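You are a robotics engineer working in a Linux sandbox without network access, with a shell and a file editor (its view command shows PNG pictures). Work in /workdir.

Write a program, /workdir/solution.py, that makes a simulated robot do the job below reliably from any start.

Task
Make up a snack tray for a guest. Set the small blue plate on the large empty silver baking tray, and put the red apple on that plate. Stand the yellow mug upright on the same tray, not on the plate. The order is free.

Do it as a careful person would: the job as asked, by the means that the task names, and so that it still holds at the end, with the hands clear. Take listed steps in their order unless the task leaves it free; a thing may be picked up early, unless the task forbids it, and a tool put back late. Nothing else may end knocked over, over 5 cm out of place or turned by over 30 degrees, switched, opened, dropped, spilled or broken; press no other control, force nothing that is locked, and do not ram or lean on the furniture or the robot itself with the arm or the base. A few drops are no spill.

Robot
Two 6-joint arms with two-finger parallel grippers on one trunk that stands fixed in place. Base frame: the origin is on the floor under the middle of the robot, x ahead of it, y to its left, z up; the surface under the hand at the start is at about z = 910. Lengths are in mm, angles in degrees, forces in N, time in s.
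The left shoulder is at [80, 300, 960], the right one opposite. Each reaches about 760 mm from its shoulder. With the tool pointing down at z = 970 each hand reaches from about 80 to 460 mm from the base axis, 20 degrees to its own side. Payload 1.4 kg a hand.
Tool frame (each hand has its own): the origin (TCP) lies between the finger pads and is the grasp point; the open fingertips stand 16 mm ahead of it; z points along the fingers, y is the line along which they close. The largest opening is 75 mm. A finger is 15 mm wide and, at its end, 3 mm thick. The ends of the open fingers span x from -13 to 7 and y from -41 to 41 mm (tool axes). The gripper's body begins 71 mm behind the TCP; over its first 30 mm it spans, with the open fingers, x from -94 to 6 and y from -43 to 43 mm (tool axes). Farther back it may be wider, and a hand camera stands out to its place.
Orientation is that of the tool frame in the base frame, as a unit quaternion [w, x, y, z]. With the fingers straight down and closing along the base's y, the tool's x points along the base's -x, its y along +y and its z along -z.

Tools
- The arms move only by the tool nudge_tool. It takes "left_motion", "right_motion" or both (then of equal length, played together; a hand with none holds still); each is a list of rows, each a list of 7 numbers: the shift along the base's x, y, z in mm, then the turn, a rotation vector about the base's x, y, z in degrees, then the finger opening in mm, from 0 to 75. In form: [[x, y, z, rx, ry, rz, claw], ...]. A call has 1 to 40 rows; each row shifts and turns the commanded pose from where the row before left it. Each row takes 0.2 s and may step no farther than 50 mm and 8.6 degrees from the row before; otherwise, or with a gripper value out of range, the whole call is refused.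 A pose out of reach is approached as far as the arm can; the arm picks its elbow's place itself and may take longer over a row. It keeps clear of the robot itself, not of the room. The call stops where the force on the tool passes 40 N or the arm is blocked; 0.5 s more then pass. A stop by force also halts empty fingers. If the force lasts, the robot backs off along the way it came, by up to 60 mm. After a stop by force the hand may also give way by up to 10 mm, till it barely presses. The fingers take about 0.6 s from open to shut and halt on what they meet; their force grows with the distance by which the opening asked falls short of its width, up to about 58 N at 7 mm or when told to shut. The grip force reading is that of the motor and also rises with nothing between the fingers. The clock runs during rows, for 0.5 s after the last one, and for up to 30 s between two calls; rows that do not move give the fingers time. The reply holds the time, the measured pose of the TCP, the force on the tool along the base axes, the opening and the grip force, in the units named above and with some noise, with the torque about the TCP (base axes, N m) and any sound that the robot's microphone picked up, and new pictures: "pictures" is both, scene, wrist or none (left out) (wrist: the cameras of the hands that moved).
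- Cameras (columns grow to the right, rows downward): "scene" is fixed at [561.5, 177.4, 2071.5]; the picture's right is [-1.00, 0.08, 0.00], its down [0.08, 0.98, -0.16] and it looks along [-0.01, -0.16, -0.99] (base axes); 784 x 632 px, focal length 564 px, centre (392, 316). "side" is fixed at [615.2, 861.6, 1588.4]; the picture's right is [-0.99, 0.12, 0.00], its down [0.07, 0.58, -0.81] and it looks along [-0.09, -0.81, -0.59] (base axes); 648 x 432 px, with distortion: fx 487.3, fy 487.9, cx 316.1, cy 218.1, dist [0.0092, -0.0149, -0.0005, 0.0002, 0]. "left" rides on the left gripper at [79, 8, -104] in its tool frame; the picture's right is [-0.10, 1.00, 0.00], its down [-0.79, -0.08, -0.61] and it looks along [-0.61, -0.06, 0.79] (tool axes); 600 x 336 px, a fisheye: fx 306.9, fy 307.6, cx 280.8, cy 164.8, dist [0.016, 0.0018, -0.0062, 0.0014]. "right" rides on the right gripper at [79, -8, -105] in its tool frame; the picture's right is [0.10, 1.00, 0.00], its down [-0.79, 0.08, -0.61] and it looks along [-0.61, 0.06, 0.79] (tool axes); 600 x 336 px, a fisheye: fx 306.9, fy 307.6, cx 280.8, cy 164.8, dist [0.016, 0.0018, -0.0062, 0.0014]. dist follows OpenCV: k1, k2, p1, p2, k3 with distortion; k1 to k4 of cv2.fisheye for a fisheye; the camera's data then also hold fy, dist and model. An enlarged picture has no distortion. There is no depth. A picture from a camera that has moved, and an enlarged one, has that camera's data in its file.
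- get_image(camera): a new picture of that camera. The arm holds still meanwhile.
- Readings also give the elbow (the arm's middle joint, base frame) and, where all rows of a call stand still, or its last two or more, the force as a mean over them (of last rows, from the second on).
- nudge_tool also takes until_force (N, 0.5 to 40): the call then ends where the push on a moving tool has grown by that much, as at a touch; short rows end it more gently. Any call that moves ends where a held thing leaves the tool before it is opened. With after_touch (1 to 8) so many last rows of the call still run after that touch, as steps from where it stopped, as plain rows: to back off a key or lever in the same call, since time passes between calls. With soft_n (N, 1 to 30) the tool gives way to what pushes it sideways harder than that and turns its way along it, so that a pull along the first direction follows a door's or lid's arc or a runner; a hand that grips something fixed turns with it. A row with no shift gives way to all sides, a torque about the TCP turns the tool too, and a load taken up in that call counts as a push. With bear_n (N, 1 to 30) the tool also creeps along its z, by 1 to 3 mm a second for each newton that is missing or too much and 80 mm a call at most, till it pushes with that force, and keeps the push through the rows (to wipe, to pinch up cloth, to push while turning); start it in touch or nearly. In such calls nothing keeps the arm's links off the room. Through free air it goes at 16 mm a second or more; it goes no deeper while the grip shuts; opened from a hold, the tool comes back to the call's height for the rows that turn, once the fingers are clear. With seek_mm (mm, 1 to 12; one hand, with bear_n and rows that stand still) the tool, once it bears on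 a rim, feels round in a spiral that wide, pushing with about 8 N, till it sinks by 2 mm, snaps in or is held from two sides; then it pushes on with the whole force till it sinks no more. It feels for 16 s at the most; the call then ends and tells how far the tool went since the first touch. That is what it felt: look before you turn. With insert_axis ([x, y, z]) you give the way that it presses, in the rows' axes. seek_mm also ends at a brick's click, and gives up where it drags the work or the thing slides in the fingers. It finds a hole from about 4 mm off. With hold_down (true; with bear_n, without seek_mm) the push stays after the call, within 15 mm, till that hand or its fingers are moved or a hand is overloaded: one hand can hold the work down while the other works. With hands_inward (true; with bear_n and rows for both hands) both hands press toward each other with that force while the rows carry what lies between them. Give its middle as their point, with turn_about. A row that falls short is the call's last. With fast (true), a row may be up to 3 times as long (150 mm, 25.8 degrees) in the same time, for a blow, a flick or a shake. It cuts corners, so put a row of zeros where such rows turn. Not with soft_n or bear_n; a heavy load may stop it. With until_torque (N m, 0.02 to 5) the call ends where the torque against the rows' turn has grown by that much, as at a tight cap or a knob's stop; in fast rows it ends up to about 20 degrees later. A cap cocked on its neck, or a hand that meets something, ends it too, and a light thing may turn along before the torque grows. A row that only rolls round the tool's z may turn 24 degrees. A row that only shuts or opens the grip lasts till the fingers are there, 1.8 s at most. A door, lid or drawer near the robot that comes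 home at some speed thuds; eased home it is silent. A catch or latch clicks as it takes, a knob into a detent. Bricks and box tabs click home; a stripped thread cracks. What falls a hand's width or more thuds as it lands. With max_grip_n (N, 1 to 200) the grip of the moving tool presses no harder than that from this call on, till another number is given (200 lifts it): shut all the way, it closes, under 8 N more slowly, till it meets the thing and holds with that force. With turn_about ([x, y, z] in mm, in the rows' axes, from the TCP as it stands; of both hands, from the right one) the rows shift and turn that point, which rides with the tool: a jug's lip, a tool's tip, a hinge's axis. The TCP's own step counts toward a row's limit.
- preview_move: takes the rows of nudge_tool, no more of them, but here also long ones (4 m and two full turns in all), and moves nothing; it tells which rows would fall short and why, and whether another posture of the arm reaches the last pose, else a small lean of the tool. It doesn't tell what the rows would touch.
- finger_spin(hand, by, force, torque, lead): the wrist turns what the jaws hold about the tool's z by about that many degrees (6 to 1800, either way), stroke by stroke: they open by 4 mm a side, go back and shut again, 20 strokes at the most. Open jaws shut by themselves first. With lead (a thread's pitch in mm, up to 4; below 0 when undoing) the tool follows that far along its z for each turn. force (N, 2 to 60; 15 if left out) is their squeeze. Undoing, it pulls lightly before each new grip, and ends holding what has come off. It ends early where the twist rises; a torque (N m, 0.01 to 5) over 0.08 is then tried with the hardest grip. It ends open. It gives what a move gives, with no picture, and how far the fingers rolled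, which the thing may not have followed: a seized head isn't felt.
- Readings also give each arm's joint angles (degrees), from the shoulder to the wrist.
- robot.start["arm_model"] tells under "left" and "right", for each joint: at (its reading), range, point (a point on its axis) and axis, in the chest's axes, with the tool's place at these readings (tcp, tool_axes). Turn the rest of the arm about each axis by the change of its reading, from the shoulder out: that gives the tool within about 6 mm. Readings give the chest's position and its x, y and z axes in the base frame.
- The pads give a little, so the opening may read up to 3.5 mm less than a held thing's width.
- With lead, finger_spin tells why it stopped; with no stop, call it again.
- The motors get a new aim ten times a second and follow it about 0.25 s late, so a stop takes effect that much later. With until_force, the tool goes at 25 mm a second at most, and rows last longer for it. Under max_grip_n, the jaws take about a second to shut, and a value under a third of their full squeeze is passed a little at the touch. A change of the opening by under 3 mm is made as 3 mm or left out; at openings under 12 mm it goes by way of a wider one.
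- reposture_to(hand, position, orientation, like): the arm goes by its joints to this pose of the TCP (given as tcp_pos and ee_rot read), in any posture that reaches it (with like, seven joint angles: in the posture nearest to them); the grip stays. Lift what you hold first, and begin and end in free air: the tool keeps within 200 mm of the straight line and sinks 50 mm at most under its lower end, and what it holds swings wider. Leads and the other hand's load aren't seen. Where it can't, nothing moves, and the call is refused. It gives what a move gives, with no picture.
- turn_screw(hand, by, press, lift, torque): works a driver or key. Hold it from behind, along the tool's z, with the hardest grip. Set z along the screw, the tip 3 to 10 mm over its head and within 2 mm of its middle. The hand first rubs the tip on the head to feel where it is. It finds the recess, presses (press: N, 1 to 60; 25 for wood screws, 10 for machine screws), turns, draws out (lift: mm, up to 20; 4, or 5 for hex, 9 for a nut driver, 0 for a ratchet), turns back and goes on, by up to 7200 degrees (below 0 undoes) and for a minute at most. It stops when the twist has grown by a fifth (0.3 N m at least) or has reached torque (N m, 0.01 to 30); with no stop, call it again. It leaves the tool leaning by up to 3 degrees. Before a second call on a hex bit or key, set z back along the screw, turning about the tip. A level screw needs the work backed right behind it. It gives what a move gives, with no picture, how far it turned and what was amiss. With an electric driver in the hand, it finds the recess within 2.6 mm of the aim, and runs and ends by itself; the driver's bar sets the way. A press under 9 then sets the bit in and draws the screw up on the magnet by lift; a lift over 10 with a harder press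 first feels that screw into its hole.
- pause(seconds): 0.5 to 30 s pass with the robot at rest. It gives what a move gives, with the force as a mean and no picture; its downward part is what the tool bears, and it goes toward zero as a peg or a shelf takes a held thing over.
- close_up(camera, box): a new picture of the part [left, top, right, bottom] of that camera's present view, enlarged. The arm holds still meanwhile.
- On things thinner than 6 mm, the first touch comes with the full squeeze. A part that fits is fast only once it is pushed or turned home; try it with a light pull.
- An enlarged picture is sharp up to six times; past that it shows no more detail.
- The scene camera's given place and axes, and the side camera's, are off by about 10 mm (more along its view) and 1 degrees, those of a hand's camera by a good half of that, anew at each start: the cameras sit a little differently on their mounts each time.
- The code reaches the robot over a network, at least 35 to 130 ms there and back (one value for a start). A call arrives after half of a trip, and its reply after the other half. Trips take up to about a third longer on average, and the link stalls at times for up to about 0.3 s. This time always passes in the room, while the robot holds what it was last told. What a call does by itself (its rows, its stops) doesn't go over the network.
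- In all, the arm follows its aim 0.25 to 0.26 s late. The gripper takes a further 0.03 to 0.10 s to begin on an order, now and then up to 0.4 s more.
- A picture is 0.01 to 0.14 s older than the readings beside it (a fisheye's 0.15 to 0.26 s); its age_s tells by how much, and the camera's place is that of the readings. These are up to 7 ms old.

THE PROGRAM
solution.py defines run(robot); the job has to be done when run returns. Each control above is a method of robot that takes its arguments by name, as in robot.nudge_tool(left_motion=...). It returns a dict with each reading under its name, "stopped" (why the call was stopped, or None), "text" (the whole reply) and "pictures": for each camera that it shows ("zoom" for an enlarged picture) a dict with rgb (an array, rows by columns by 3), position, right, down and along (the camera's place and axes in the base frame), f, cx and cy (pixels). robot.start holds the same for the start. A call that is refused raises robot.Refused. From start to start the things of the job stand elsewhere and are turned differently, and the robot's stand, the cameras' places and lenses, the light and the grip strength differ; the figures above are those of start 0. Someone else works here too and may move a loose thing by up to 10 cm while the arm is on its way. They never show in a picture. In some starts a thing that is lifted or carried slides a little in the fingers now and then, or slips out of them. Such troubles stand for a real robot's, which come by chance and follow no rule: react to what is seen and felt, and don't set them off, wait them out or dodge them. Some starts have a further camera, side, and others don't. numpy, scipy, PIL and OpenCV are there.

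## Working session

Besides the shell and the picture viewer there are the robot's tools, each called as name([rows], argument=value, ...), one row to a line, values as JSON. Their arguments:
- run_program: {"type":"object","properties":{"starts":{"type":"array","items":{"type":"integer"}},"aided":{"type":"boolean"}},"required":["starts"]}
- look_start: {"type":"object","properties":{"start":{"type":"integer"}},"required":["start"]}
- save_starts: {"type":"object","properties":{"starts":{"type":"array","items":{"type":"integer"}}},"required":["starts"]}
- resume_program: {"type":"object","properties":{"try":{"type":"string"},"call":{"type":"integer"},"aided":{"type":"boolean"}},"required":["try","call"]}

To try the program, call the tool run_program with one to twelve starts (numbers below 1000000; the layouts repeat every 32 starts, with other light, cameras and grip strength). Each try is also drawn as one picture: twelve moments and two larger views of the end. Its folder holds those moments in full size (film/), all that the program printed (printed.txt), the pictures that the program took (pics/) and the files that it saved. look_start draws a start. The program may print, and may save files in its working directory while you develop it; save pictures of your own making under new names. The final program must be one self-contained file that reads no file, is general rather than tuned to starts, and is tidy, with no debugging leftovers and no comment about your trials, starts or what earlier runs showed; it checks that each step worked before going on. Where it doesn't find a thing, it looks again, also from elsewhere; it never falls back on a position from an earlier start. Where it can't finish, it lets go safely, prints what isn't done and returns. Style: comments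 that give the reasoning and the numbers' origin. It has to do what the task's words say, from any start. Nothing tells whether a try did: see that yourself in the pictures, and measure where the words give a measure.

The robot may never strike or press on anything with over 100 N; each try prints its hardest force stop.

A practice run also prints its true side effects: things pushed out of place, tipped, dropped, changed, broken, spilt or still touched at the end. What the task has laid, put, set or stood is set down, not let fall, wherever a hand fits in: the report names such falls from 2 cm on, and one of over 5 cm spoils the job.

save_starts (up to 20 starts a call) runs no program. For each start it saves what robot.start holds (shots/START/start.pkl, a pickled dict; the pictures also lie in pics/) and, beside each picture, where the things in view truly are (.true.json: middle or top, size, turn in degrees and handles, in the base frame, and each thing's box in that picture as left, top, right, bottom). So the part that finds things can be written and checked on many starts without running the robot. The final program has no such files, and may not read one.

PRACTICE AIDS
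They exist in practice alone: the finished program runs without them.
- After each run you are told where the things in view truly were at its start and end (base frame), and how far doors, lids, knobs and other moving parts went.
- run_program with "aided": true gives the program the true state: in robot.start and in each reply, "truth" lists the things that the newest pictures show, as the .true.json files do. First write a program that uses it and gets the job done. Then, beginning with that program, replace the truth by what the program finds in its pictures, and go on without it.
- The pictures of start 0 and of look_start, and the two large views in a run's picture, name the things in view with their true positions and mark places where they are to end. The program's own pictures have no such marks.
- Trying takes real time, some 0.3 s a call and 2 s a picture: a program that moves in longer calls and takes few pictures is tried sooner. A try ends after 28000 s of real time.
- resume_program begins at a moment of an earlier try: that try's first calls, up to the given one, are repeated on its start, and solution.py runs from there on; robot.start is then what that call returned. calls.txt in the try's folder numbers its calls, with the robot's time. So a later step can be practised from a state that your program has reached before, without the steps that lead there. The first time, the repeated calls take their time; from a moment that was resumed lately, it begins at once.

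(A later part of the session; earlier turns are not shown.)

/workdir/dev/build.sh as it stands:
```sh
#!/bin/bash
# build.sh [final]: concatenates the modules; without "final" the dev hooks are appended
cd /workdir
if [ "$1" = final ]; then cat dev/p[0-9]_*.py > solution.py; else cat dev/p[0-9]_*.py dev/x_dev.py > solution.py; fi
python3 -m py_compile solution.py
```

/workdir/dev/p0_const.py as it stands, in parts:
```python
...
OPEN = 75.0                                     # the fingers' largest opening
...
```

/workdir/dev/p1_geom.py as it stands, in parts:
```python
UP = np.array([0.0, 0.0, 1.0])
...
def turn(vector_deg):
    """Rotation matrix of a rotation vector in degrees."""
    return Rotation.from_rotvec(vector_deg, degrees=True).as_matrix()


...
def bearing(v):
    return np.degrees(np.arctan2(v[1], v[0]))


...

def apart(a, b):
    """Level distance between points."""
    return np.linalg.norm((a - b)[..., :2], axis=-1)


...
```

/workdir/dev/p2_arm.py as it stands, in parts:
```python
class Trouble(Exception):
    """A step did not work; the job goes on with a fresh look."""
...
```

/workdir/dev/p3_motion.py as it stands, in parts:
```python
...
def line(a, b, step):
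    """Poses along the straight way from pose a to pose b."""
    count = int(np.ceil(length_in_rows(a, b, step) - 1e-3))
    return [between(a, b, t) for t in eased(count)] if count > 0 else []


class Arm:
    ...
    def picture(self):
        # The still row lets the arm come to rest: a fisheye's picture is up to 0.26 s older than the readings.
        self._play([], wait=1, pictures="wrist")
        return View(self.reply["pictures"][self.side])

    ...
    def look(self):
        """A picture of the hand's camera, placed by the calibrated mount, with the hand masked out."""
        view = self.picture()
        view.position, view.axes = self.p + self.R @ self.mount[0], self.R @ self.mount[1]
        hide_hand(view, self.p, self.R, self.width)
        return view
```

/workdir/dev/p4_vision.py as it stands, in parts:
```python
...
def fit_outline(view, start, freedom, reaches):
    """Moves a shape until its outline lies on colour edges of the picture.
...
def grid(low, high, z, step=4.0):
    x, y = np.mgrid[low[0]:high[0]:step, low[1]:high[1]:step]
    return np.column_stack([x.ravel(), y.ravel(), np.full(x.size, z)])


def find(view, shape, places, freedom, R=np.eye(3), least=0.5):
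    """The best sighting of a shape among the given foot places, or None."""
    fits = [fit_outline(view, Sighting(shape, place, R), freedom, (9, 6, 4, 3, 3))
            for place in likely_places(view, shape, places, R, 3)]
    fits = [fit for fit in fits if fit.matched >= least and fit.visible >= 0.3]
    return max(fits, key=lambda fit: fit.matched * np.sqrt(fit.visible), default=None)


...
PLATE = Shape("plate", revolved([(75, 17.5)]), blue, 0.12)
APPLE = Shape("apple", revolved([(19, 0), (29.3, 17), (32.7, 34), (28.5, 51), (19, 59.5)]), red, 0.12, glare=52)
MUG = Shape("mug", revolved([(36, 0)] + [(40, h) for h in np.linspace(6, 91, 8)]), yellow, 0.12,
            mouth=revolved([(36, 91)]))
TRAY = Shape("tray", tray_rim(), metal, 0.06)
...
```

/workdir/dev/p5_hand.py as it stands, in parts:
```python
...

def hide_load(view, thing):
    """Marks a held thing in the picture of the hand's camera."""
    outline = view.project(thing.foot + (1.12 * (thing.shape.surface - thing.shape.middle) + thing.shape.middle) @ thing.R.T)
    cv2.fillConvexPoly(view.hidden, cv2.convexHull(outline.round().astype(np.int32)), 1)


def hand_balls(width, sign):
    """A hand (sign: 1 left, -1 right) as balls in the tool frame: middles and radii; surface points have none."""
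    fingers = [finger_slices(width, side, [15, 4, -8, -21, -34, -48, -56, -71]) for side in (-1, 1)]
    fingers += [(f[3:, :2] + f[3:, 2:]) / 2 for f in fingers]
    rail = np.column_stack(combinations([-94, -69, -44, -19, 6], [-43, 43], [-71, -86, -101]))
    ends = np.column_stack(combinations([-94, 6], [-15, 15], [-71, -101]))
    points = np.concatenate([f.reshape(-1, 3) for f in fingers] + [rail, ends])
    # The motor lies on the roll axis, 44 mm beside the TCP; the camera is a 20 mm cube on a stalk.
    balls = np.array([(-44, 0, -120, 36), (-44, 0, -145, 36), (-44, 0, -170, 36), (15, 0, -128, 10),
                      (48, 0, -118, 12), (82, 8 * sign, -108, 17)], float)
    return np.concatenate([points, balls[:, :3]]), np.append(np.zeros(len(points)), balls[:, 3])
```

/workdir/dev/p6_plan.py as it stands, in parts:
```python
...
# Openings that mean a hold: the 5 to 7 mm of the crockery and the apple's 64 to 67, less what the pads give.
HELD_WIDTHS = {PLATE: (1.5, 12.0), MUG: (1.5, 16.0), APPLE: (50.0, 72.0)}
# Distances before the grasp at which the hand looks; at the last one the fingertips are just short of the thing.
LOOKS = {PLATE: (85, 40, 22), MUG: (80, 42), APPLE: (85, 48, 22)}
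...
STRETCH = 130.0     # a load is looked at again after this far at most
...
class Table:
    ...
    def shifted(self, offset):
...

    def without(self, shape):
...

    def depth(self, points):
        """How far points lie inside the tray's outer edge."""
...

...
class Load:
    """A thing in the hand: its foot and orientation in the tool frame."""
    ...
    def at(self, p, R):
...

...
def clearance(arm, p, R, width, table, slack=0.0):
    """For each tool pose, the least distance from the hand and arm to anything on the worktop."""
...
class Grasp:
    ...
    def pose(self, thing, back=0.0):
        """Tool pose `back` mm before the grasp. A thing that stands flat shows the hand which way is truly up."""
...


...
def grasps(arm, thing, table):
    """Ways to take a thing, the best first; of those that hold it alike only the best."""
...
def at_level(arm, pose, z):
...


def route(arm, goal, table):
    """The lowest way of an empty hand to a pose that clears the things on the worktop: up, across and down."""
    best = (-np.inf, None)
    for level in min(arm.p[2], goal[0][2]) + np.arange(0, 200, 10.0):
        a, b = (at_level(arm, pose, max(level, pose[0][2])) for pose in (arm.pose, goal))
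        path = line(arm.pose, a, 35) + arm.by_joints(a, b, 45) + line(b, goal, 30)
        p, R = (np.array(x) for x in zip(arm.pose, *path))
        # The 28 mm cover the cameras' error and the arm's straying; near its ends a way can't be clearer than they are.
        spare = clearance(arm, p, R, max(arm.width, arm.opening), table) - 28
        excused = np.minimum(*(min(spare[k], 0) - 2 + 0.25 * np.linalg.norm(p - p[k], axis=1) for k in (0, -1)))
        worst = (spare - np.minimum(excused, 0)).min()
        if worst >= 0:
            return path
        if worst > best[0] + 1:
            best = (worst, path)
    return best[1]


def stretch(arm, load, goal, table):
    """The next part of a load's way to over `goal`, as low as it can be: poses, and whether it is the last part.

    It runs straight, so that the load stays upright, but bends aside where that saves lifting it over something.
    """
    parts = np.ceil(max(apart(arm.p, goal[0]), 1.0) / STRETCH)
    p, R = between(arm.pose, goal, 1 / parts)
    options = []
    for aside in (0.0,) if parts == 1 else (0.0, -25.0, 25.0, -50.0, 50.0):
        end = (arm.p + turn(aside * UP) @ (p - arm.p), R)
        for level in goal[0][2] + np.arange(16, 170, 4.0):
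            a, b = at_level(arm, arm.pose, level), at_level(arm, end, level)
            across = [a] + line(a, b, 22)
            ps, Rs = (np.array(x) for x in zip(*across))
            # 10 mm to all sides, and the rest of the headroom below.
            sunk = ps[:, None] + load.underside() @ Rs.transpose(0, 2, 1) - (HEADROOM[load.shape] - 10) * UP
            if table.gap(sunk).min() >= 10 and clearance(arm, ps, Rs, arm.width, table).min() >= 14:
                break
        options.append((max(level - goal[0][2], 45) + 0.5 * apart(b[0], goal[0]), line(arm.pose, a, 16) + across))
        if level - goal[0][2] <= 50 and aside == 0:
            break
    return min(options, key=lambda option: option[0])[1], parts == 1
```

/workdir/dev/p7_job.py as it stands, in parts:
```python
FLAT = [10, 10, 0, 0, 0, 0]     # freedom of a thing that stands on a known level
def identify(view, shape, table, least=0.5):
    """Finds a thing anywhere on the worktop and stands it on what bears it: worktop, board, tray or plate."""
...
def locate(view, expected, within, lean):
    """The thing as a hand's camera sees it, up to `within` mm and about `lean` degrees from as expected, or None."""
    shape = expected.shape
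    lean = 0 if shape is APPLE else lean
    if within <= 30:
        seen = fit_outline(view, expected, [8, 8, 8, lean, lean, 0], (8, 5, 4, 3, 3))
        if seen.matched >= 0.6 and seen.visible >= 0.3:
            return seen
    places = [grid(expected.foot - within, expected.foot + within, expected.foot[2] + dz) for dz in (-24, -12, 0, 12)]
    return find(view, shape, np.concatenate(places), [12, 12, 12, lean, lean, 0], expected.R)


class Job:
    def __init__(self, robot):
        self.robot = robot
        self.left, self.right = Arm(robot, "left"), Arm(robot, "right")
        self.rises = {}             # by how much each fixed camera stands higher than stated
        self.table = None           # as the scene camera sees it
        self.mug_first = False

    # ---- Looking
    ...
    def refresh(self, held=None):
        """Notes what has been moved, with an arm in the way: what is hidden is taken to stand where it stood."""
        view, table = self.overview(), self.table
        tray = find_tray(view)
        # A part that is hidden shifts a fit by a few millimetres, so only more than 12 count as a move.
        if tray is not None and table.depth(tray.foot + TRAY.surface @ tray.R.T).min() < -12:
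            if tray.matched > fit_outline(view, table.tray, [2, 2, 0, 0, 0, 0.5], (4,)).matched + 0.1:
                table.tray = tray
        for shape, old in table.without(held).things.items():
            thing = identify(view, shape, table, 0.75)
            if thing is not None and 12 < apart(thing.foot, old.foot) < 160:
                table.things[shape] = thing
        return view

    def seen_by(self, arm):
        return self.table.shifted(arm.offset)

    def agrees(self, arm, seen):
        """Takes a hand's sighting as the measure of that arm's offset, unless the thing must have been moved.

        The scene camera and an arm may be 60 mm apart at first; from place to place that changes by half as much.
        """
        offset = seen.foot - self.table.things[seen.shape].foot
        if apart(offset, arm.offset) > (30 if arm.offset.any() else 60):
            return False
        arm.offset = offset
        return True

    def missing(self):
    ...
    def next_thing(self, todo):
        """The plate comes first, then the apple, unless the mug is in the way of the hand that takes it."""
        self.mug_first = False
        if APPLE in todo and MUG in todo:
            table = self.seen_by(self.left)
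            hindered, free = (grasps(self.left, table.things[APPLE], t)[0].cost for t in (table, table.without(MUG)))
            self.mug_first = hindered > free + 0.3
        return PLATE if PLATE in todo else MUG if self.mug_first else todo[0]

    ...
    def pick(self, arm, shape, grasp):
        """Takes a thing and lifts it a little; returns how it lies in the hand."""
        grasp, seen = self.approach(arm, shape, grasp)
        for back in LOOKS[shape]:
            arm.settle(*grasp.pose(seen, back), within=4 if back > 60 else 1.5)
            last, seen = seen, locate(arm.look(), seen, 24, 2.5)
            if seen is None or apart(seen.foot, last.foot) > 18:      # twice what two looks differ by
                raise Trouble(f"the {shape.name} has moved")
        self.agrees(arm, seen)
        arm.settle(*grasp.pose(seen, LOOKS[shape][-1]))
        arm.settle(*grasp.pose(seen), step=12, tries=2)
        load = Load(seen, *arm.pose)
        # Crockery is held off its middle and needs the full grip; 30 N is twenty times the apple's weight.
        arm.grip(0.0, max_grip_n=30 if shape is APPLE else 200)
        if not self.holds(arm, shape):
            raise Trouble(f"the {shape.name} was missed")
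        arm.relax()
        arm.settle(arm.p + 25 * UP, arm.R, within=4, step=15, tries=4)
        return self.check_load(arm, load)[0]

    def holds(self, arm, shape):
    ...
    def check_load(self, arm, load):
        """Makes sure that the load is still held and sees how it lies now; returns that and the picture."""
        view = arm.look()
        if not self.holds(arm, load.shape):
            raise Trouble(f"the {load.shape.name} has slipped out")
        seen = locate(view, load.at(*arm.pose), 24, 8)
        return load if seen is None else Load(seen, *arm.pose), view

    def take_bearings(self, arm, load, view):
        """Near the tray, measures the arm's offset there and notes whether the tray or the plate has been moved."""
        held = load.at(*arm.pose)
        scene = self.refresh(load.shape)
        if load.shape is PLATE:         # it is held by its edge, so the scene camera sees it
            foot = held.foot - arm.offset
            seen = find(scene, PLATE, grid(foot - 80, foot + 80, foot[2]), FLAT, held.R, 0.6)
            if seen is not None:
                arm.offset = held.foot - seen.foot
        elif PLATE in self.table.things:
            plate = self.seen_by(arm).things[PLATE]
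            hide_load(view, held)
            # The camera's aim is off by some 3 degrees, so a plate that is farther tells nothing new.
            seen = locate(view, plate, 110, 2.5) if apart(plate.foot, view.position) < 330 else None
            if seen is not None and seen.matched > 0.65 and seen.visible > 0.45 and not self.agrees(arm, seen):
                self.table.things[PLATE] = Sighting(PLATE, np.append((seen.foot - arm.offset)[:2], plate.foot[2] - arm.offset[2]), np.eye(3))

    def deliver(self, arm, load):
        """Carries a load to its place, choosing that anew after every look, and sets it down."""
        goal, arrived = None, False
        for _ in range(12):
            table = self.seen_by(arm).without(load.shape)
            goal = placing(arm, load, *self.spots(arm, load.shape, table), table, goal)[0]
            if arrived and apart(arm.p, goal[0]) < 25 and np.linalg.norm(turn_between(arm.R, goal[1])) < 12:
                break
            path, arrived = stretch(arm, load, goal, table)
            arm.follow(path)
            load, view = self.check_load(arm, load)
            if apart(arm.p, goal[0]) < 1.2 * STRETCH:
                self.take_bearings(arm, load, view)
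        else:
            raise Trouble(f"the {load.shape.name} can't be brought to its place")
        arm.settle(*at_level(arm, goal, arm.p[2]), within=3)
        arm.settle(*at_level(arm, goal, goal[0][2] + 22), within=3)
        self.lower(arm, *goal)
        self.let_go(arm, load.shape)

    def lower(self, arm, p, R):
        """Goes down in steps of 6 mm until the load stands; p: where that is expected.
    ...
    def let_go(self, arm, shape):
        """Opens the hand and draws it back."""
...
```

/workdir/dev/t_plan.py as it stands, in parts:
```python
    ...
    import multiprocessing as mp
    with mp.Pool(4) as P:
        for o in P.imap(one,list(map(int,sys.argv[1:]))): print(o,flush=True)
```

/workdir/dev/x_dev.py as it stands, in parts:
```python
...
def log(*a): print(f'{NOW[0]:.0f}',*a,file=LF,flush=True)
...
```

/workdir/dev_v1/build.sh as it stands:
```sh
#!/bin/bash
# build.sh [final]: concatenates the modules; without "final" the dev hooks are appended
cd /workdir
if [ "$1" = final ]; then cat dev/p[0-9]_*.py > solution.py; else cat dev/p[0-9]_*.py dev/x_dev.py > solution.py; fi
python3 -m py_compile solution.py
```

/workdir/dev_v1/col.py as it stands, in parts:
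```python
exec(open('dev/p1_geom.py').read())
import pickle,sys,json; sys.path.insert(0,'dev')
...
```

```bash
cd /workdir; python3 - <<'E'
def sub(f,a,b):
    s=open('dev/'+f).read(); assert s.count(a)==1,(f,a,s.count(a)); open('dev/'+f,'w').write(s.replace(a,b))
J='p7_job.py'
sub(J,'''    shape = expected.shape
    lean = 0 if shape is APPLE else lean
    if within <= 30:
        seen = fit_outline(view, expected, [8, 8, 8, lean, lean, 0], (8, 5, 4, 3, 3))
        if seen.matched >= 0.6 and seen.visible >= 0.3:
            return seen
''','''    shape = expected.shape
    lean = 0 if shape is APPLE else lean
    if within <= 30:
        seen = fit_outline(view, expected, [8, 8, 8, lean, lean, 0], (8, 5, 4, 3, 3))
        if seen.matched >= 0.6 and seen.visible >= 0.3:
            return seen
''')
sub(J,'''        self.table = None           # as the scene camera sees it
''','''        self.table = None           # as the scene camera sees it
        self.offsets = []           # every measure so far of where a hand finds a thing, less where that camera does
''')
sub(J,'''        # A part that is hidden shifts a fit by a few millimetres, so only more than 12 count as a move.
        if tray is not None and table.depth(tray.foot + TRAY.surface @ tray.R.T).min() < -12:
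            if tray.matched > fit_outline(view, table.tray, [2, 2, 0, 0, 0, 0.5], (4,)).matched + 0.1:
                table.tray = tray
        for shape, old in table.without(held).things.items():
            thing = identify(view, shape, table, 0.75)
            if thing is not None and 12 < apart(thing.foot, old.foot) < 160:
                table.things[shape] = thing
        return view
''','''
        def better(new, old):
            return new.matched > fit_outline(view, old, [2, 2, 0, 0, 0, 0.5], (4,)).matched + 0.15

        # A hidden part shifts a fit by a few millimetres, so only more than 12 count as a move; 100 is the most.
        if tray is not None and table.depth(tray.foot + TRAY.surface @ tray.R.T).min() < -12 and better(tray, table.tray):
            table.tray = tray
        for shape, old in table.without(held).things.items():
            thing = identify(view, shape, table)
            if thing is not None and 12 < apart(thing.foot, old.foot) < 120 and better(thing, old):
                table.things[shape] = thing
        return view
''')
sub(J,'''        """Takes a hand's sighting as the measure of that arm's offset, unless the thing must have been moved.

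        The scene camera and an arm may be 60 mm apart at first; from place to place that changes by half as much.
        """
        offset = seen.foot - self.table.things[seen.shape].foot
        if apart(offset, arm.offset) > (30 if arm.offset.any() else 60):
            return False
        arm.offset = offset
        return True
''','''        """Takes a hand's sighting as the measure of that arm's offset, unless the thing may have been moved unseen.

        Most of an offset is the scene camera's error, so it is alike for both arms and all places to some 20 mm.
        One that is unlike all earlier ones is believed only when a second attempt gives it again.
        """
        offset = seen.foot - self.table.things[seen.shape].foot
        believed = not self.offsets or apart(np.array(self.offsets), offset).min() < 30
        self.offsets.append(offset)
        if believed:
            arm.offset = offset
        return believed
''')
sub(J,'''        """The plate comes first, then the apple, unless the mug is in the way of the hand that takes it."""
        self.mug_first = False
        if APPLE in todo and MUG in todo:
            table = self.seen_by(self.left)
            hindered, free = (grasps(self.left, table.things[APPLE], t)[0].cost for t in (table, table.without(MUG)))
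            self.mug_first = hindered > free + 0.3
''','''        """The plate comes first, then the apple, unless the mug is in the way of the arm that takes or carries it."""
        self.mug_first = False
        if APPLE in todo and MUG in todo:
            arm, table = self.left, self.seen_by(self.left)
            apple, goal = table.things[APPLE], table.tray if PLATE in todo else table.things[PLATE]
            table = table.without(APPLE)
            grasp = grasps(arm, apple, table.without(MUG))[0]
            p, R = grasp.pose(apple)
            swing = bearing(goal.foot - arm.linkage.foot) - bearing(apple.foot - arm.linkage.foot)
            path = (line(grasp.pose(apple, LOOKS[APPLE][0]), (p, R), 20)
                    + line((p + 25 * UP, R), (p + goal.foot - apple.foot + 25 * UP, turn(swing * UP) @ R), 20))
            hindered, free = (clearance(arm, *stacked(path), OPEN, t) for t in (table, table.without(MUG)))
            self.mug_first = bool(np.any(hindered < np.minimum(free, 20)))
''')
sub(J,'''        return self.check_load(arm, load)[0]
''','''        return self.check_load(arm, load)
''')
sub(J,'''        """Makes sure that the load is still held and sees how it lies now; returns that and the picture."""
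        view = arm.look()
        if not self.holds(arm, load.shape):
            raise Trouble(f"the {load.shape.name} has slipped out")
        seen = locate(view, load.at(*arm.pose), 24, 8)
        return load if seen is None else Load(seen, *arm.pose), view
''','''        """Makes sure that the load is still held; returns how it lies now.

        The fingers hide too much of the apple to tell, but it is round and can only lie between them.
        """
        seen = None if load.shape is APPLE else locate(arm.look(), load.at(*arm.pose), 24, 8)
        if not self.holds(arm, load.shape):
            raise Trouble(f"the {load.shape.name} has slipped out")
        return load if seen is None else Load(seen, *arm.pose)
''')
s=open('dev/'+J).read(); a=s.index('    def take_bearings'); b=s.index('    def deliver')
open('dev/'+J,'w').write(s[:a]+'''    def take_bearings(self, arm, load):
        """Near the tray, notes what has been moved, and measures the arm's offset there if the load is in sight."""
        held = load.at(*arm.pose)
        foot = held.foot - arm.offset
        # The hand hides much of the load; a third of its outline still places it to 5 mm.
        seen = find(self.refresh(load.shape), load.shape, grid(foot - 70, foot + 70, foot[2]), FLAT, held.R, 0.35)
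        if seen is not None and (seen.matched > 0.5 or apart(seen.foot, foot) < 25):
            arm.offset = held.foot - seen.foot
            self.offsets.append(arm.offset)

'''+s[b:])
sub(J,'''            load, view = self.check_load(arm, load)
            if apart(arm.p, goal[0]) < 1.2 * STRETCH:
                self.take_bearings(arm, load, view)
''','''            load = self.check_load(arm, load)
            if apart(arm.p, goal[0]) < 1.2 * STRETCH:
                self.take_bearings(arm, load)
''')
sub(J,'''        self.lower(arm, *goal)
        self.let_go(arm, load.shape)
''','''        self.lower(arm, *goal)
        self.table.things[load.shape] = load.at(*arm.pose).shifted(-arm.offset)
        self.let_go(arm, load.shape)
''')
P='p6_plan.py'
sub(P,'APPLE: (50.0, 72.0)','APPLE: (30.0, 72.0)')
sub(P,'''    for level in min(arm.p[2], goal[0][2]) + np.arange(0, 200, 10.0):''','''    for level in max(arm.p[2], goal[0][2]) + np.arange(0, 120, 10.0):''')
sub(P,'''        p, R = (np.array(x) for x in zip(arm.pose, *path))
''','''        p, R = stacked([arm.pose] + path)
''')
sub(P,'''            ps, Rs = (np.array(x) for x in zip(*across))
''','''            ps, Rs = stacked(across)
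''')
sub(P,'''a, b = (at_level(arm, pose, max(level, pose[0][2])) for pose in (arm.pose, goal))''','''a, b = at_level(arm, arm.pose, level), at_level(arm, goal, level)''')
sub('p1_geom.py','''def apart(a, b):''','''def stacked(poses):
    """A list of poses as one array of places and one of orientations."""
    return tuple(np.array(part) for part in zip(*poses))


def apart(a, b):''')
s=open('dev/p5_hand.py').read(); a=s.index('def hide_load'); b=s.index('def hand_balls'); open('dev/p5_hand.py','w').write(s[:a]+s[b:])
E
export OMP_NUM_THREADS=1; sed -i 's/mp.Pool(4)/mp.Pool(2)/' dev/t_plan.py; python3 dev/t_plan.py $(seq 0 31)
```

```text
0 | rP c0.0 t60 g27 r32 h56/4 c0.6 t60 g16 r15 d40 | lM c0.2 t34 g49 r47 h48/3 c0.2 t34 g53 r17 d45 | lA c0.4 t52 g18 r72 h41/2 c0.0 t52 g19 r23 d82 sep33 3s
1 | rP c0.0 t60 g27 r25 h43/3 c0.0 t57 g12 r31 d40 | lM c0.0 t22 g66 r26 h48/4 c0.0 t22 g64 r24 d45 | lA c0.4 t52 g18 r35 h43/3 c0.0 t52 g19 r51 d82 sep51 2s
2 | rP c0.0 t60 g27 r32 h56/4 c0.3 t60 g8 r20 d40 | lM c0.2 t34 g65 r47 h48/3 c0.2 t34 g50 r17 d45 | lA c0.5 t55 g13 r16 h42/3 c0.1 t49 g15 r26 d82 sep33 2s
3 | rP c0.0 t60 g27 r24 h40/4 c0.0 t60 g11 r20 d50 | lM c0.0 t22 g66 r30 h48/3 c0.0 t22 g58 r18 d55 | lA c0.4 t52 g18 r32 h41/3 c0.0 t52 g14 r52 d92 sep40 2s
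4 | rP c0.0 t60 g27 r31 h56/4 c0.1 t60 g13 r14 d40 | lM c0.1 t30 g48 r23 h52/3 c0.0 t30 g57 r24 d45 | lA c0.4 t52 g18 r30 h42/3 c0.1 t46 g20 r28 d82 sep37 2s
5 | rP c0.0 t60 g27 r25 h40/4 c0.3 t60 g14 r30 d40 | lM c0.4 t38 g61 r51 h52/3 c0.3 t38 g63 r14 d45 | lA c0.4 t52 g18 r42 h41/3 c0.0 t52 g16 r46 d82 sep33 3s
6 | rP c0.0 t60 g27 r27 h48/4 c0.1 t60 g12 r20 d40 | lA c0.4 t52 g16 r18 h41/2 c0.0 t52 g17 r39 d82 | lM c0.0 t22 g66 r32 h48/2 c0.0 t22 g58 r23 d45 sep36 2s
7 | rP c0.0 t60 g27 r24 h40/4 c0.0 t60 g8 r25 d40 | lM c0.1 t26 g65 r23 h47/4 c0.0 t26 g66 r28 d65 | lA c0.4 t52 g18 r38 h41/3 c0.0 t52 g14 r50 d82 sep48 2s
8 | rP c0.0 t60 g27 r23 h56/4 c0.2 t57 g11 r31 d40 | lM c0.0 t22 g66 r26 h48/3 c0.2 t22 g59 r18 d45 | lA c0.4 t52 g18 r25 h43/2 c0.0 t52 g19 r37 d82 sep33 2s
9 | rP c0.0 t60 g27 r25 h40/4 c0.0 t60 g17 r30 d40 | lA c3.4 t64 g9 r2 h42/2 c0.3 t58 g11 r63 d82 | lM c0.1 t30 g65 r23 h68/5 c0.0 t30 g64 r25 d45 sep42 2s
10 | rP c0.0 t60 g27 r21 h40/4 c0.1 t60 g10 r35 d40 | lM c0.1 t30 g65 r41 h52/3 c0.2 t30 g52 r16 d45 | lA c0.4 t52 g18 r48 h41/2 c0.0 t52 g15 r66 d82 sep42 2s
11 | rP c0.0 t60 g27 r32 h48/4 c0.3 t60 g14 r30 d40 | lA c0.4 t52 g18 r29 h41/2 c0.0 t52 g13 r24 d82 | lM c0.1 t26 g65 r30 h47/4 c0.0 t26 g57 r16 d45 sep38 2s
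12 | rP c0.0 t60 g27 r28 h52/4 c0.7 t60 g17 r20 d40 | lM c0.4 t38 g64 r52 h48/4 c0.3 t38 g55 r16 d45 | lA c0.3 t40 g9 r25 h42/3 c0.3 t46 g11 r14 d82 sep33 3s
13 | rP c0.0 t60 g27 r23 h40/4 c0.2 t60 g13 r31 d40 | lM c0.0 t26 g65 r36 h47/3 c0.2 t26 g52 r17 d45 | lA c0.4 t52 g18 r49 h41/3 c0.1 t52 g16 r24 d82 sep35 3s
14 | rP c0.0 t60 g27 r32 h56/4 c3.0 t60 g17 r30 d30 | lM c1.0 t50 g63 r62 h52/3 c1.5 t50 g50 r13 d35 | lA c0.4 t52 g18 r47 h43/3 c0.7 t59 g13 r11 d72 sep28 3s
15 | rP c0.0 t60 g27 r17 h43/3 c0.2 t57 g12 r32 d40 | lM c0.1 t30 g65 r42 h48/3 c0.1 t30 g51 r17 d45 | lA c0.4 t52 g18 r69 h43/3 c0.0 t52 g14 r35 d82 sep34 3s
16 | rP c0.0 t60 g27 r22 h40/3 c2.3 t60 g9 r31 d40 | lA c1.8 t61 g10 r11 h41/2 c0.2 t61 g15 r13 d77 | lM c0.5 t38 g64 r44 h48/3 c0.7 t38 g51 r17 d35 sep31 3s
17 | rP c0.0 t60 g27 r31 h40/4 c0.0 t60 g17 r25 d40 | lA c0.4 t52 g18 r28 h41/2 c0.0 t52 g19 r48 d82 | lM c0.1 t30 g65 r26 h48/4 c0.0 t30 g54 r32 d45 sep35 2s
18 | rP c0.0 t60 g27 r31 h56/4 c0.1 t60 g9 r20 d40 | lM c0.1 t30 g65 r24 h48/3 c0.0 t30 g58 r21 d45 | lA c0.4 t52 g18 r31 h41/3 c0.0 t52 g12 r39 d82 sep34 2s
19 | rP c0.0 t60 g27 r21 h56/4 c1.8 t60 g13 r25 d30 | lM c0.8 t46 g64 r47 h48/3 c1.0 t46 g59 r14 d35 | lA c0.4 t52 g18 r69 h43/2 c0.5 t53 g13 r13 d72 sep28 4s
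20 | rP c0.0 t60 g27 r25 h40/3 c0.3 t60 g11 r25 d40 | lA c0.4 t52 g18 r70 h41/2 c0.0 t52 g18 r27 d82 | lM c0.0 t22 g66 r28 h48/3 c0.0 t22 g53 r20 d45 sep38 2s
21 | rP c0.0 t60 g27 r24 h47/3 c0.0 t57 g9 r31 d50 | lA c1.1 t55 g8 r12 h43/3 c0.0 t55 g14 r69 d92 | lM c0.0 t22 g66 r28 h48/3 c0.0 t22 g66 r28 d55 sep38 2s
22 | rP c0.0 t60 g27 r17 h43/3 c0.3 t57 g12 r31 d40 | lA c0.4 t52 g18 r45 h43/2 c0.0 t52 g19 r31 d82 | lM c0.2 t34 g65 r46 h48/4 c0.2 t34 g51 r13 d45 sep33 2s
23 | rP c0.0 t60 g27 r23 h40/4 c0.0 t60 g17 r14 d40 | lM c0.0 t22 g66 r28 h48/3 c0.0 t22 g57 r19 d45 | lA c0.3 t34 g19 r14 h41/3 c0.0 t34 g19 r13 d82 sep60 2s
24 | rP c0.0 t60 g27 r20 h40/4 c0.5 t60 g8 r20 d40 | lA c1.5 t55 g13 r4 h41/2 c0.0 t55 g14 r32 d82 | lM c0.2 t34 g65 r47 h48/3 c0.2 t34 g54 r15 d45 sep33 3s
25 | rP c0.0 t60 g27 r22 h40/3 c0.6 t60 g10 r25 d40 | lM c0.2 t34 g65 r38 h48/3 c0.3 t34 g55 r15 d45 | lA c0.4 t52 g18 r34 h41/3 c0.2 t52 g11 r14 d82 sep31 2s
26 | rP c0.0 t60 g27 r29 h48/4 c0.1 t60 g14 r20 d40 | lM c0.0 t26 g65 r35 h47/3 c0.0 t26 g59 r17 d45 | lA c0.4 t52 g18 r17 h41/2 c0.0 t52 g14 r39 d82 sep34 2s
27 | rP c0.0 t60 g27 r32 h40/4 c0.5 t60 g12 r20 d40 | lM c0.1 t30 g64 r28 h48/3 c0.3 t30 g61 r15 d45 | lA c0.3 t46 g10 r29 h41/3 c0.3 t46 g10 r14 d82 sep28 2s
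28 | rP c0.0 t60 g27 r32 h40/4 c0.4 t60 g16 r25 d40 | lM c0.1 t30 g65 r38 h48/3 c0.1 t30 g56 r15 d45 | lA c0.4 t52 g18 r53 h41/2 c0.1 t52 g12 r16 d82 sep36 3s
29 | rP c0.0 t60 g27 r23 h40/3 c0.3 t60 g8 r20 d40 | lA c0.4 t52 g18 r54 h41/2 c0.0 t52 g19 r33 d82 | lM c0.2 t34 g65 r39 h52/4 c0.2 t34 g54 r14 d45 sep33 2s
30 | rP c0.0 t60 g27 r26 h43/3 c0.3 t57 g13 r31 d40 | lM c0.1 t30 g50 r42 h48/3 c0.1 t30 g53 r19 d45 | lA c0.4 t52 g18 r46 h43/2 c0.0 t52 g19 r29 d82 sep33 3s
31 | rP c0.0 t60 g27 r23 h40/3 c1.1 t60 g17 r25 d40 | lM c0.4 t38 g64 r52 h48/3 c0.4 t38 g53 r14 d45 | lA c0.4 t52 g18 r40 h41/3 c0.3 t52 g13 r14 d82 sep31 3s
```

```bash
cd /workdir; dev/build.sh; cat > dev/summ.py <<'E'
import sys,glob,re,pickle,numpy as np
for d in sorted(glob.glob(f'/workdir/runs/{sys.argv[1]}_start*'),key=lambda d:int(d.split('start')[-1])):
    L=open(d+'/log.txt').read().split('\n'); print('==',d.split('/')[-1],'t',L[-2].split()[0],'order',''.join(dict.fromkeys(l.split()[3][0] for l in L if ' PLAN ' in l)),'widths',[l.split()[3] for l in L if 'grip 0.0' in l],'surveys',sum('SURVEY' in l for l in L))
    for l in L:
        if any(w in l for w in ('TROUBLE','TEXT','CHANGED','DISAGREES','NONE','SIDE')): print('   ',l[:200])
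    try: LOG=pickle.load(open(d+'/log.pkl','rb'))
    except Exception: continue
    last=None
    for e in LOG:
        if e['opening']==0 and e['res'] is not None:
            t=e['R'].T@(e['res'][0]-e['p']); up=e['R'].T@e['res'][1][:,2]
            if last is not None and last[0]==e['shape'] and (np.linalg.norm(t-last[1])>7 or np.linalg.norm(up-last[2])>.09): print('    slide',e['shape'],'v',e['n'],(e['R']@(t-last[1])).round(),round(57*np.linalg.norm(up-last[2])))
            last=(e['shape'],t,up)
        elif e['opening']>0: last=None
E
```

```text
(no output)
```

run_program(starts=[96,99,101,103,106,108,110,115,123,127], aided=true)

```text
start 96: the program ran to its end; ended at 204 s after 139 calls; force stops 0; side effects: none; picture: runs/015_start96/film.png
truly, at the start (base frame, mm): small plate middle [557.0, -352.0, 934.0], turned -14.0 degrees; baking tray middle [639.0, 119.0, 919.0], turned -179.0 degrees; eating apple middle [569.0, 369.0, 940.0], turned -100.0 degrees; mug middle [449.0, 415.0, 956.0], turned 161.0 degrees; granite worktop saver middle [530.0, -350.0, 917.0], turned -178.0 degrees; teapot lid middle [578.0, -745.0, 1037.0], turned -180.0 degrees; teapot middle [572.0, -748.0, 969.0], turned -152.0 degrees; lettuce heart middle [728.0, 420.0, 933.0], turned -180.0 degrees
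truly, at the end (base frame, mm): small plate middle [660.0, 142.0, 924.0], turned 22.0 degrees; baking tray middle [639.0, 119.0, 919.0], turned -179.0 degrees; eating apple middle [659.0, 137.0, 949.0], turned -137.0 degrees; mug middle [532.0, 84.0, 960.0], turned 113.0 degrees; granite worktop saver middle [530.0, -350.0, 917.0], turned -178.0 degrees
Looking again: the plate has moved
The snack tray is made up.

start 99: the program ran to its end; ended at 176 s after 126 calls; force stops 0; side effects: none; picture: runs/015_start99/film.png
truly, at the start (base frame, mm): small plate middle [511.0, -333.0, 934.0], turned 89.0 degrees; baking tray middle [544.0, 107.0, 919.0], turned -167.0 degrees; eating apple middle [642.0, 465.0, 940.0], turned -62.0 degrees; mug middle [433.0, 380.0, 956.0], turned -133.0 degrees; granite worktop saver middle [580.0, -300.0, 917.0], turned -178.0 degrees; crockery cupboard left door middle [394.0, 362.0, 498.0], turned to 0.0 degrees (shut 0.0, open 100.0); teapot lid middle [628.0, -695.0, 1037.0], turned -180.0 degrees; teapot middle [622.0, -698.0, 969.0], turned -152.0 degrees
truly, at the end (base frame, mm): small plate middle [594.0, 142.0, 924.0], turned 125.0 degrees; baking tray middle [544.0, 107.0, 919.0], turned -167.0 degrees; eating apple middle [604.0, 135.0, 949.0], turned -94.0 degrees; mug middle [433.0, 65.0, 960.0], turned 173.0 degrees; granite worktop saver middle [580.0, -300.0, 917.0], turned -178.0 degrees
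truly, parts that move: crockery cupboard left door turns from 0 (shut) to 100 (open) degrees: 0 at the start, 0 to 0 on the way, 0 at the end
The snack tray is made up.

start 101: the program ran to its end; ended at 191 s after 132 calls; force stops 0; side effects: none; picture: runs/015_start101/film.png
truly, at the start (base frame, mm): small plate middle [514.0, -345.0, 934.0], turned -165.0 degrees; baking tray middle [574.0, 45.0, 919.0], turned -93.0 degrees; eating apple middle [637.0, 393.0, 940.0], turned -114.0 degrees; mug middle [507.0, 353.0, 956.0], turned 150.0 degrees; granite worktop saver middle [580.0, -400.0, 917.0], turned -178.0 degrees; crockery cupboard left door middle [394.0, 262.0, 498.0], turned to 0.0 degrees (shut 0.0, open 100.0); sink cupboard left door middle [132.0, -612.0, 498.0], turned to 0.0 degrees (shut 0.0, open 84.0); wrapped biscuit middle [663.0, -268.0, 937.0], turned -160.0 degrees; wrapped biscuit middle [665.0, -265.0, 928.0], turned -120.0 degrees
truly, at the end (base frame, mm): small plate middle [601.0, 128.0, 924.0], turned -127.0 degrees; baking tray middle [572.0, 44.0, 919.0], turned -93.0 degrees; eating apple middle [608.0, 125.0, 949.0], turned -147.0 degrees; mug middle [505.0, 25.0, 960.0], turned 97.0 degrees; granite worktop saver middle [580.0, -400.0, 917.0], turned -178.0 degrees
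truly, parts that move: crockery cupboard left door turns from 0 (shut) to 100 (open) degrees: 0 at the start, 0 to 0 on the way, 0 at the end; sink cupboard left door turns from 0 (shut) to 84 (open) degrees: 0 at the start, 0 to 0 on the way, 0 at the end
The snack tray is made up.

start 103: the program ran to its end; ended at 181 s after 128 calls; force stops 0; side effects: none; picture: runs/015_start103/film.png
truly, at the start (base frame, mm): small plate middle [509.0, -349.0, 934.0], turned -64.0 degrees; baking tray middle [520.0, 65.0, 919.0], turned 12.0 degrees; eating apple middle [642.0, 406.0, 940.0], turned -149.0 degrees; mug middle [513.0, 437.0, 956.0], turned 143.0 degrees; granite worktop saver middle [580.0, -350.0, 917.0], turned -178.0 degrees; crockery cupboard left door middle [394.0, 312.0, 498.0], turned to 0.0 degrees (shut 0.0, open 100.0); sink cupboard left door middle [132.0, -562.0, 498.0], turned to 0.0 degrees (shut 0.0, open 84.0)
truly, at the end (base frame, mm): small plate middle [585.0, 103.0, 924.0], turned -19.0 degrees; baking tray middle [520.0, 65.0, 919.0], turned 12.0 degrees; eating apple middle [592.0, 113.0, 949.0], turned 153.0 degrees; mug middle [435.0, 72.0, 960.0], turned 108.0 degrees; granite worktop saver middle [580.0, -350.0, 917.0], turned -178.0 degrees
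truly, parts that move: crockery cupboard left door turns from 0 (shut) to 100 (open) degrees: 0 at the start, 0 to 0 on the way, 0 at the end; sink cupboard left door turns from 0 (shut) to 84 (open) degrees: 0 at the start, 0 to 0 on the way, 0 at the end
The snack tray is made up.

start 106: the program ran to its end; ended at 181 s after 126 calls; force stops 0; side effects: none; picture: runs/015_start106/film.png
truly, at the start (base frame, mm): small plate middle [496.0, -320.0, 934.0], turned 11.0 degrees; baking tray middle [544.0, 122.0, 919.0], turned 107.0 degrees; eating apple middle [616.0, 427.0, 940.0], turned 18.0 degrees; mug middle [441.0, 440.0, 956.0], turned 125.0 degrees; granite worktop saver middle [580.0, -350.0, 917.0], turned -178.0 degrees; wrapped biscuit middle [663.0, -218.0, 937.0], turned -160.0 degrees; wrapped biscuit middle [665.0, -215.0, 928.0], turned -120.0 degrees; crockery cupboard left door middle [394.0, 312.0, 498.0], turned to 0.0 degrees (shut 0.0, open 100.0); crockery cupboard right door middle [394.0, -204.0, 498.0], turned to 0.0 degrees (shut 0.0, open 88.0)
truly, at the end (base frame, mm): small plate middle [552.0, 208.0, 924.0], turned 59.0 degrees; baking tray middle [544.0, 122.0, 919.0], turned 107.0 degrees; eating apple middle [558.0, 205.0, 949.0], turned -10.0 degrees; mug middle [523.0, 54.0, 960.0], turned 55.0 degrees; granite worktop saver middle [580.0, -350.0, 917.0], turned -178.0 degrees
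truly, parts that move: crockery cupboard left door turns from 0 (shut) to 100 (open) degrees: 0 at the start, 0 to 0 on the way, 0 at the end; crockery cupboard right door turns from 0 (shut) to 88 (open) degrees: 0 at the start, 0 to 0 on the way, 0 at the end
The snack tray is made up.

start 108: the program ran to its end; ended at 187 s after 130 calls; force stops 0; side effects: none; picture: runs/015_start108/film.png
truly, at the start (base frame, mm): small plate middle [529.0, -363.0, 934.0], turned 81.0 degrees; baking tray middle [629.0, 81.0, 919.0], turned 9.0 degrees; eating apple middle [617.0, 411.0, 940.0], turned 145.0 degrees; mug middle [472.0, 463.0, 956.0], turned 133.0 degrees; granite worktop saver middle [530.0, -350.0, 917.0], turned -178.0 degrees; teapot lid middle [578.0, -745.0, 1037.0], turned -180.0 degrees; lettuce heart middle [728.0, 420.0, 933.0], turned -180.0 degrees
truly, at the end (base frame, mm): small plate middle [650.0, 109.0, 924.0], turned 109.0 degrees; baking tray middle [629.0, 81.0, 919.0], turned 9.0 degrees; eating apple middle [643.0, 122.0, 949.0], turned 82.0 degrees; mug middle [520.0, 71.0, 960.0], turned 84.0 degrees; granite worktop saver middle [530.0, -350.0, 917.0], turned -178.0 degrees
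The snack tray is made up.

start 110: the program ran to its end; ended at 223 s after 139 calls; force stops 0; side effects: none; picture: runs/015_start110/film.png
truly, at the start (base frame, mm): small plate middle [535.0, -430.0, 934.0], turned -37.0 degrees; baking tray middle [681.0, 1.0, 919.0], turned -170.0 degrees; eating apple middle [627.0, 387.0, 940.0], turned -26.0 degrees; mug middle [542.0, 274.0, 956.0], turned -173.0 degrees; granite worktop saver middle [580.0, -400.0, 917.0], turned -178.0 degrees; crockery cupboard left door middle [394.0, 262.0, 498.0], turned to 0.0 degrees (shut 0.0, open 100.0); sink cupboard left door middle [132.0, -612.0, 498.0], turned to 0.0 degrees (shut 0.0, open 84.0)
truly, at the end (base frame, mm): small plate middle [693.0, 35.0, 924.0], turned 11.0 degrees; baking tray middle [681.0, 1.0, 919.0], turned -170.0 degrees; eating apple middle [695.0, 30.0, 949.0], turned -88.0 degrees; mug middle [556.0, 17.0, 960.0], turned 138.0 degrees; granite worktop saver middle [580.0, -400.0, 917.0], turned -178.0 degrees
truly, parts that move: crockery cupboard left door turns from 0 (shut) to 100 (open) degrees: 0 at the start, 0 to 0 on the way, 0 at the end; sink cupboard left door turns from 0 (shut) to 84 (open) degrees: 0 at the start, 0 to 0 on the way, 0 at the end
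Looking again: the plate has moved
The snack tray is made up.

start 115: the program ran to its end; ended at 192 s after 122 calls; force stops 0; side effects: none; picture: runs/015_start115/film.png
truly, at the start (base frame, mm): small plate middle [467.0, -462.0, 934.0], turned -20.0 degrees; baking tray middle [634.0, -18.0, 919.0], turned -179.0 degrees; eating apple middle [560.0, 246.0, 940.0], turned 30.0 degrees; mug middle [376.0, 214.0, 956.0], turned 71.0 degrees; granite worktop saver middle [530.0, -450.0, 917.0], turned -178.0 degrees; wrapped biscuit middle [613.0, -318.0, 937.0], turned -160.0 degrees; wrapped biscuit middle [615.0, -315.0, 928.0], turned -120.0 degrees; lettuce heart middle [728.0, 320.0, 933.0], turned -180.0 degrees
truly, at the end (base frame, mm): small plate middle [645.0, 16.0, 924.0], turned 25.0 degrees; baking tray middle [634.0, -18.0, 919.0], turned -179.0 degrees; eating apple middle [641.0, 19.0, 949.0], turned 2.0 degrees; mug middle [523.0, -12.0, 960.0], turned 66.0 degrees; granite worktop saver middle [530.0, -450.0, 917.0], turned -178.0 degrees; wrapped biscuit middle [613.0, -318.0, 937.0], turned -160.0 degrees; wrapped biscuit middle [615.0, -315.0, 928.0], turned -120.0 degrees
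Looking again: the apple is not where it was
The snack tray is made up.

start 123: the program ran to its end; ended at 196 s after 122 calls; force stops 0; side effects: none; picture: runs/015_start123/film.png
truly, at the start (base frame, mm): small plate middle [534.0, -485.0, 934.0], turned -18.0 degrees; baking tray middle [533.0, -70.0, 919.0], turned -4.0 degrees; eating apple middle [646.0, 277.0, 940.0], turned -9.0 degrees; mug middle [520.0, 187.0, 956.0], turned -132.0 degrees; granite worktop saver middle [580.0, -450.0, 917.0], turned -178.0 degrees; crockery cupboard left door middle [394.0, 212.0, 498.0], turned to 0.0 degrees (shut 0.0, open 100.0); sink cupboard left door middle [132.0, -662.0, 498.0], turned to 0.0 degrees (shut 0.0, open 84.0); teapot middle [622.0, -848.0, 969.0], turned -152.0 degrees
truly, at the end (base frame, mm): small plate middle [564.0, -47.0, 924.0], turned 80.0 degrees; baking tray middle [533.0, -70.0, 919.0], turned -4.0 degrees; eating apple middle [563.0, -52.0, 949.0], turned -84.0 degrees; mug middle [412.0, -107.0, 960.0], turned -151.0 degrees; granite worktop saver middle [580.0, -450.0, 917.0], turned -178.0 degrees
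truly, parts that move: crockery cupboard left door turns from 0 (shut) to 100 (open) degrees: 0 at the start, 0 to 0 on the way, 0 at the end; sink cupboard left door turns from 0 (shut) to 84 (open) degrees: 0 at the start, 0 to 0 on the way, 0 at the end
The snack tray is made up.

start 127: the program ran to its end; ended at 214 s after 150 calls; force stops 0; side effects: none; picture: runs/015_start127/film.png
truly, at the start (base frame, mm): small plate middle [505.0, -286.0, 934.0], turned 19.0 degrees; baking tray middle [626.0, 28.0, 919.0], turned 11.0 degrees; eating apple middle [646.0, 348.0, 940.0], turned 117.0 degrees; mug middle [509.0, 355.0, 956.0], turned -36.0 degrees; granite worktop saver middle [580.0, -400.0, 917.0], turned -178.0 degrees; wrapped biscuit middle [663.0, -268.0, 937.0], turned -160.0 degrees; wrapped biscuit middle [665.0, -265.0, 928.0], turned -120.0 degrees; crockery cupboard right door middle [394.0, -254.0, 498.0], turned to 0.0 degrees (shut 0.0, open 88.0); crockery cupboard left door middle [394.0, 262.0, 498.0], turned to 0.0 degrees (shut 0.0, open 100.0)
truly, at the end (base frame, mm): small plate middle [662.0, 62.0, 924.0], turned 42.0 degrees; baking tray middle [626.0, 28.0, 919.0], turned 11.0 degrees; eating apple middle [656.0, 61.0, 949.0], turned 90.0 degrees; mug middle [528.0, -16.0, 960.0], turned -64.0 degrees; granite worktop saver middle [580.0, -400.0, 917.0], turned -178.0 degrees
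truly, parts that move: crockery cupboard right door turns from 0 (shut) to 88 (open) degrees: 0 at the start, 0 to 0 on the way, 0 at the end; crockery cupboard left door turns from 0 (shut) to 100 (open) degrees: 0 at the start, 0 to 0 on the way, 0 at the end
Looking again: the left arm stopped: stopped in row 2 (left hand): the held thing left the tool; the commanded pose is now the measured one
While backing off: the left arm stopped: stopped in row 1 (left hand): the held thing left the tool; the commanded pose is now the measured one
The snack tray is made up.
```

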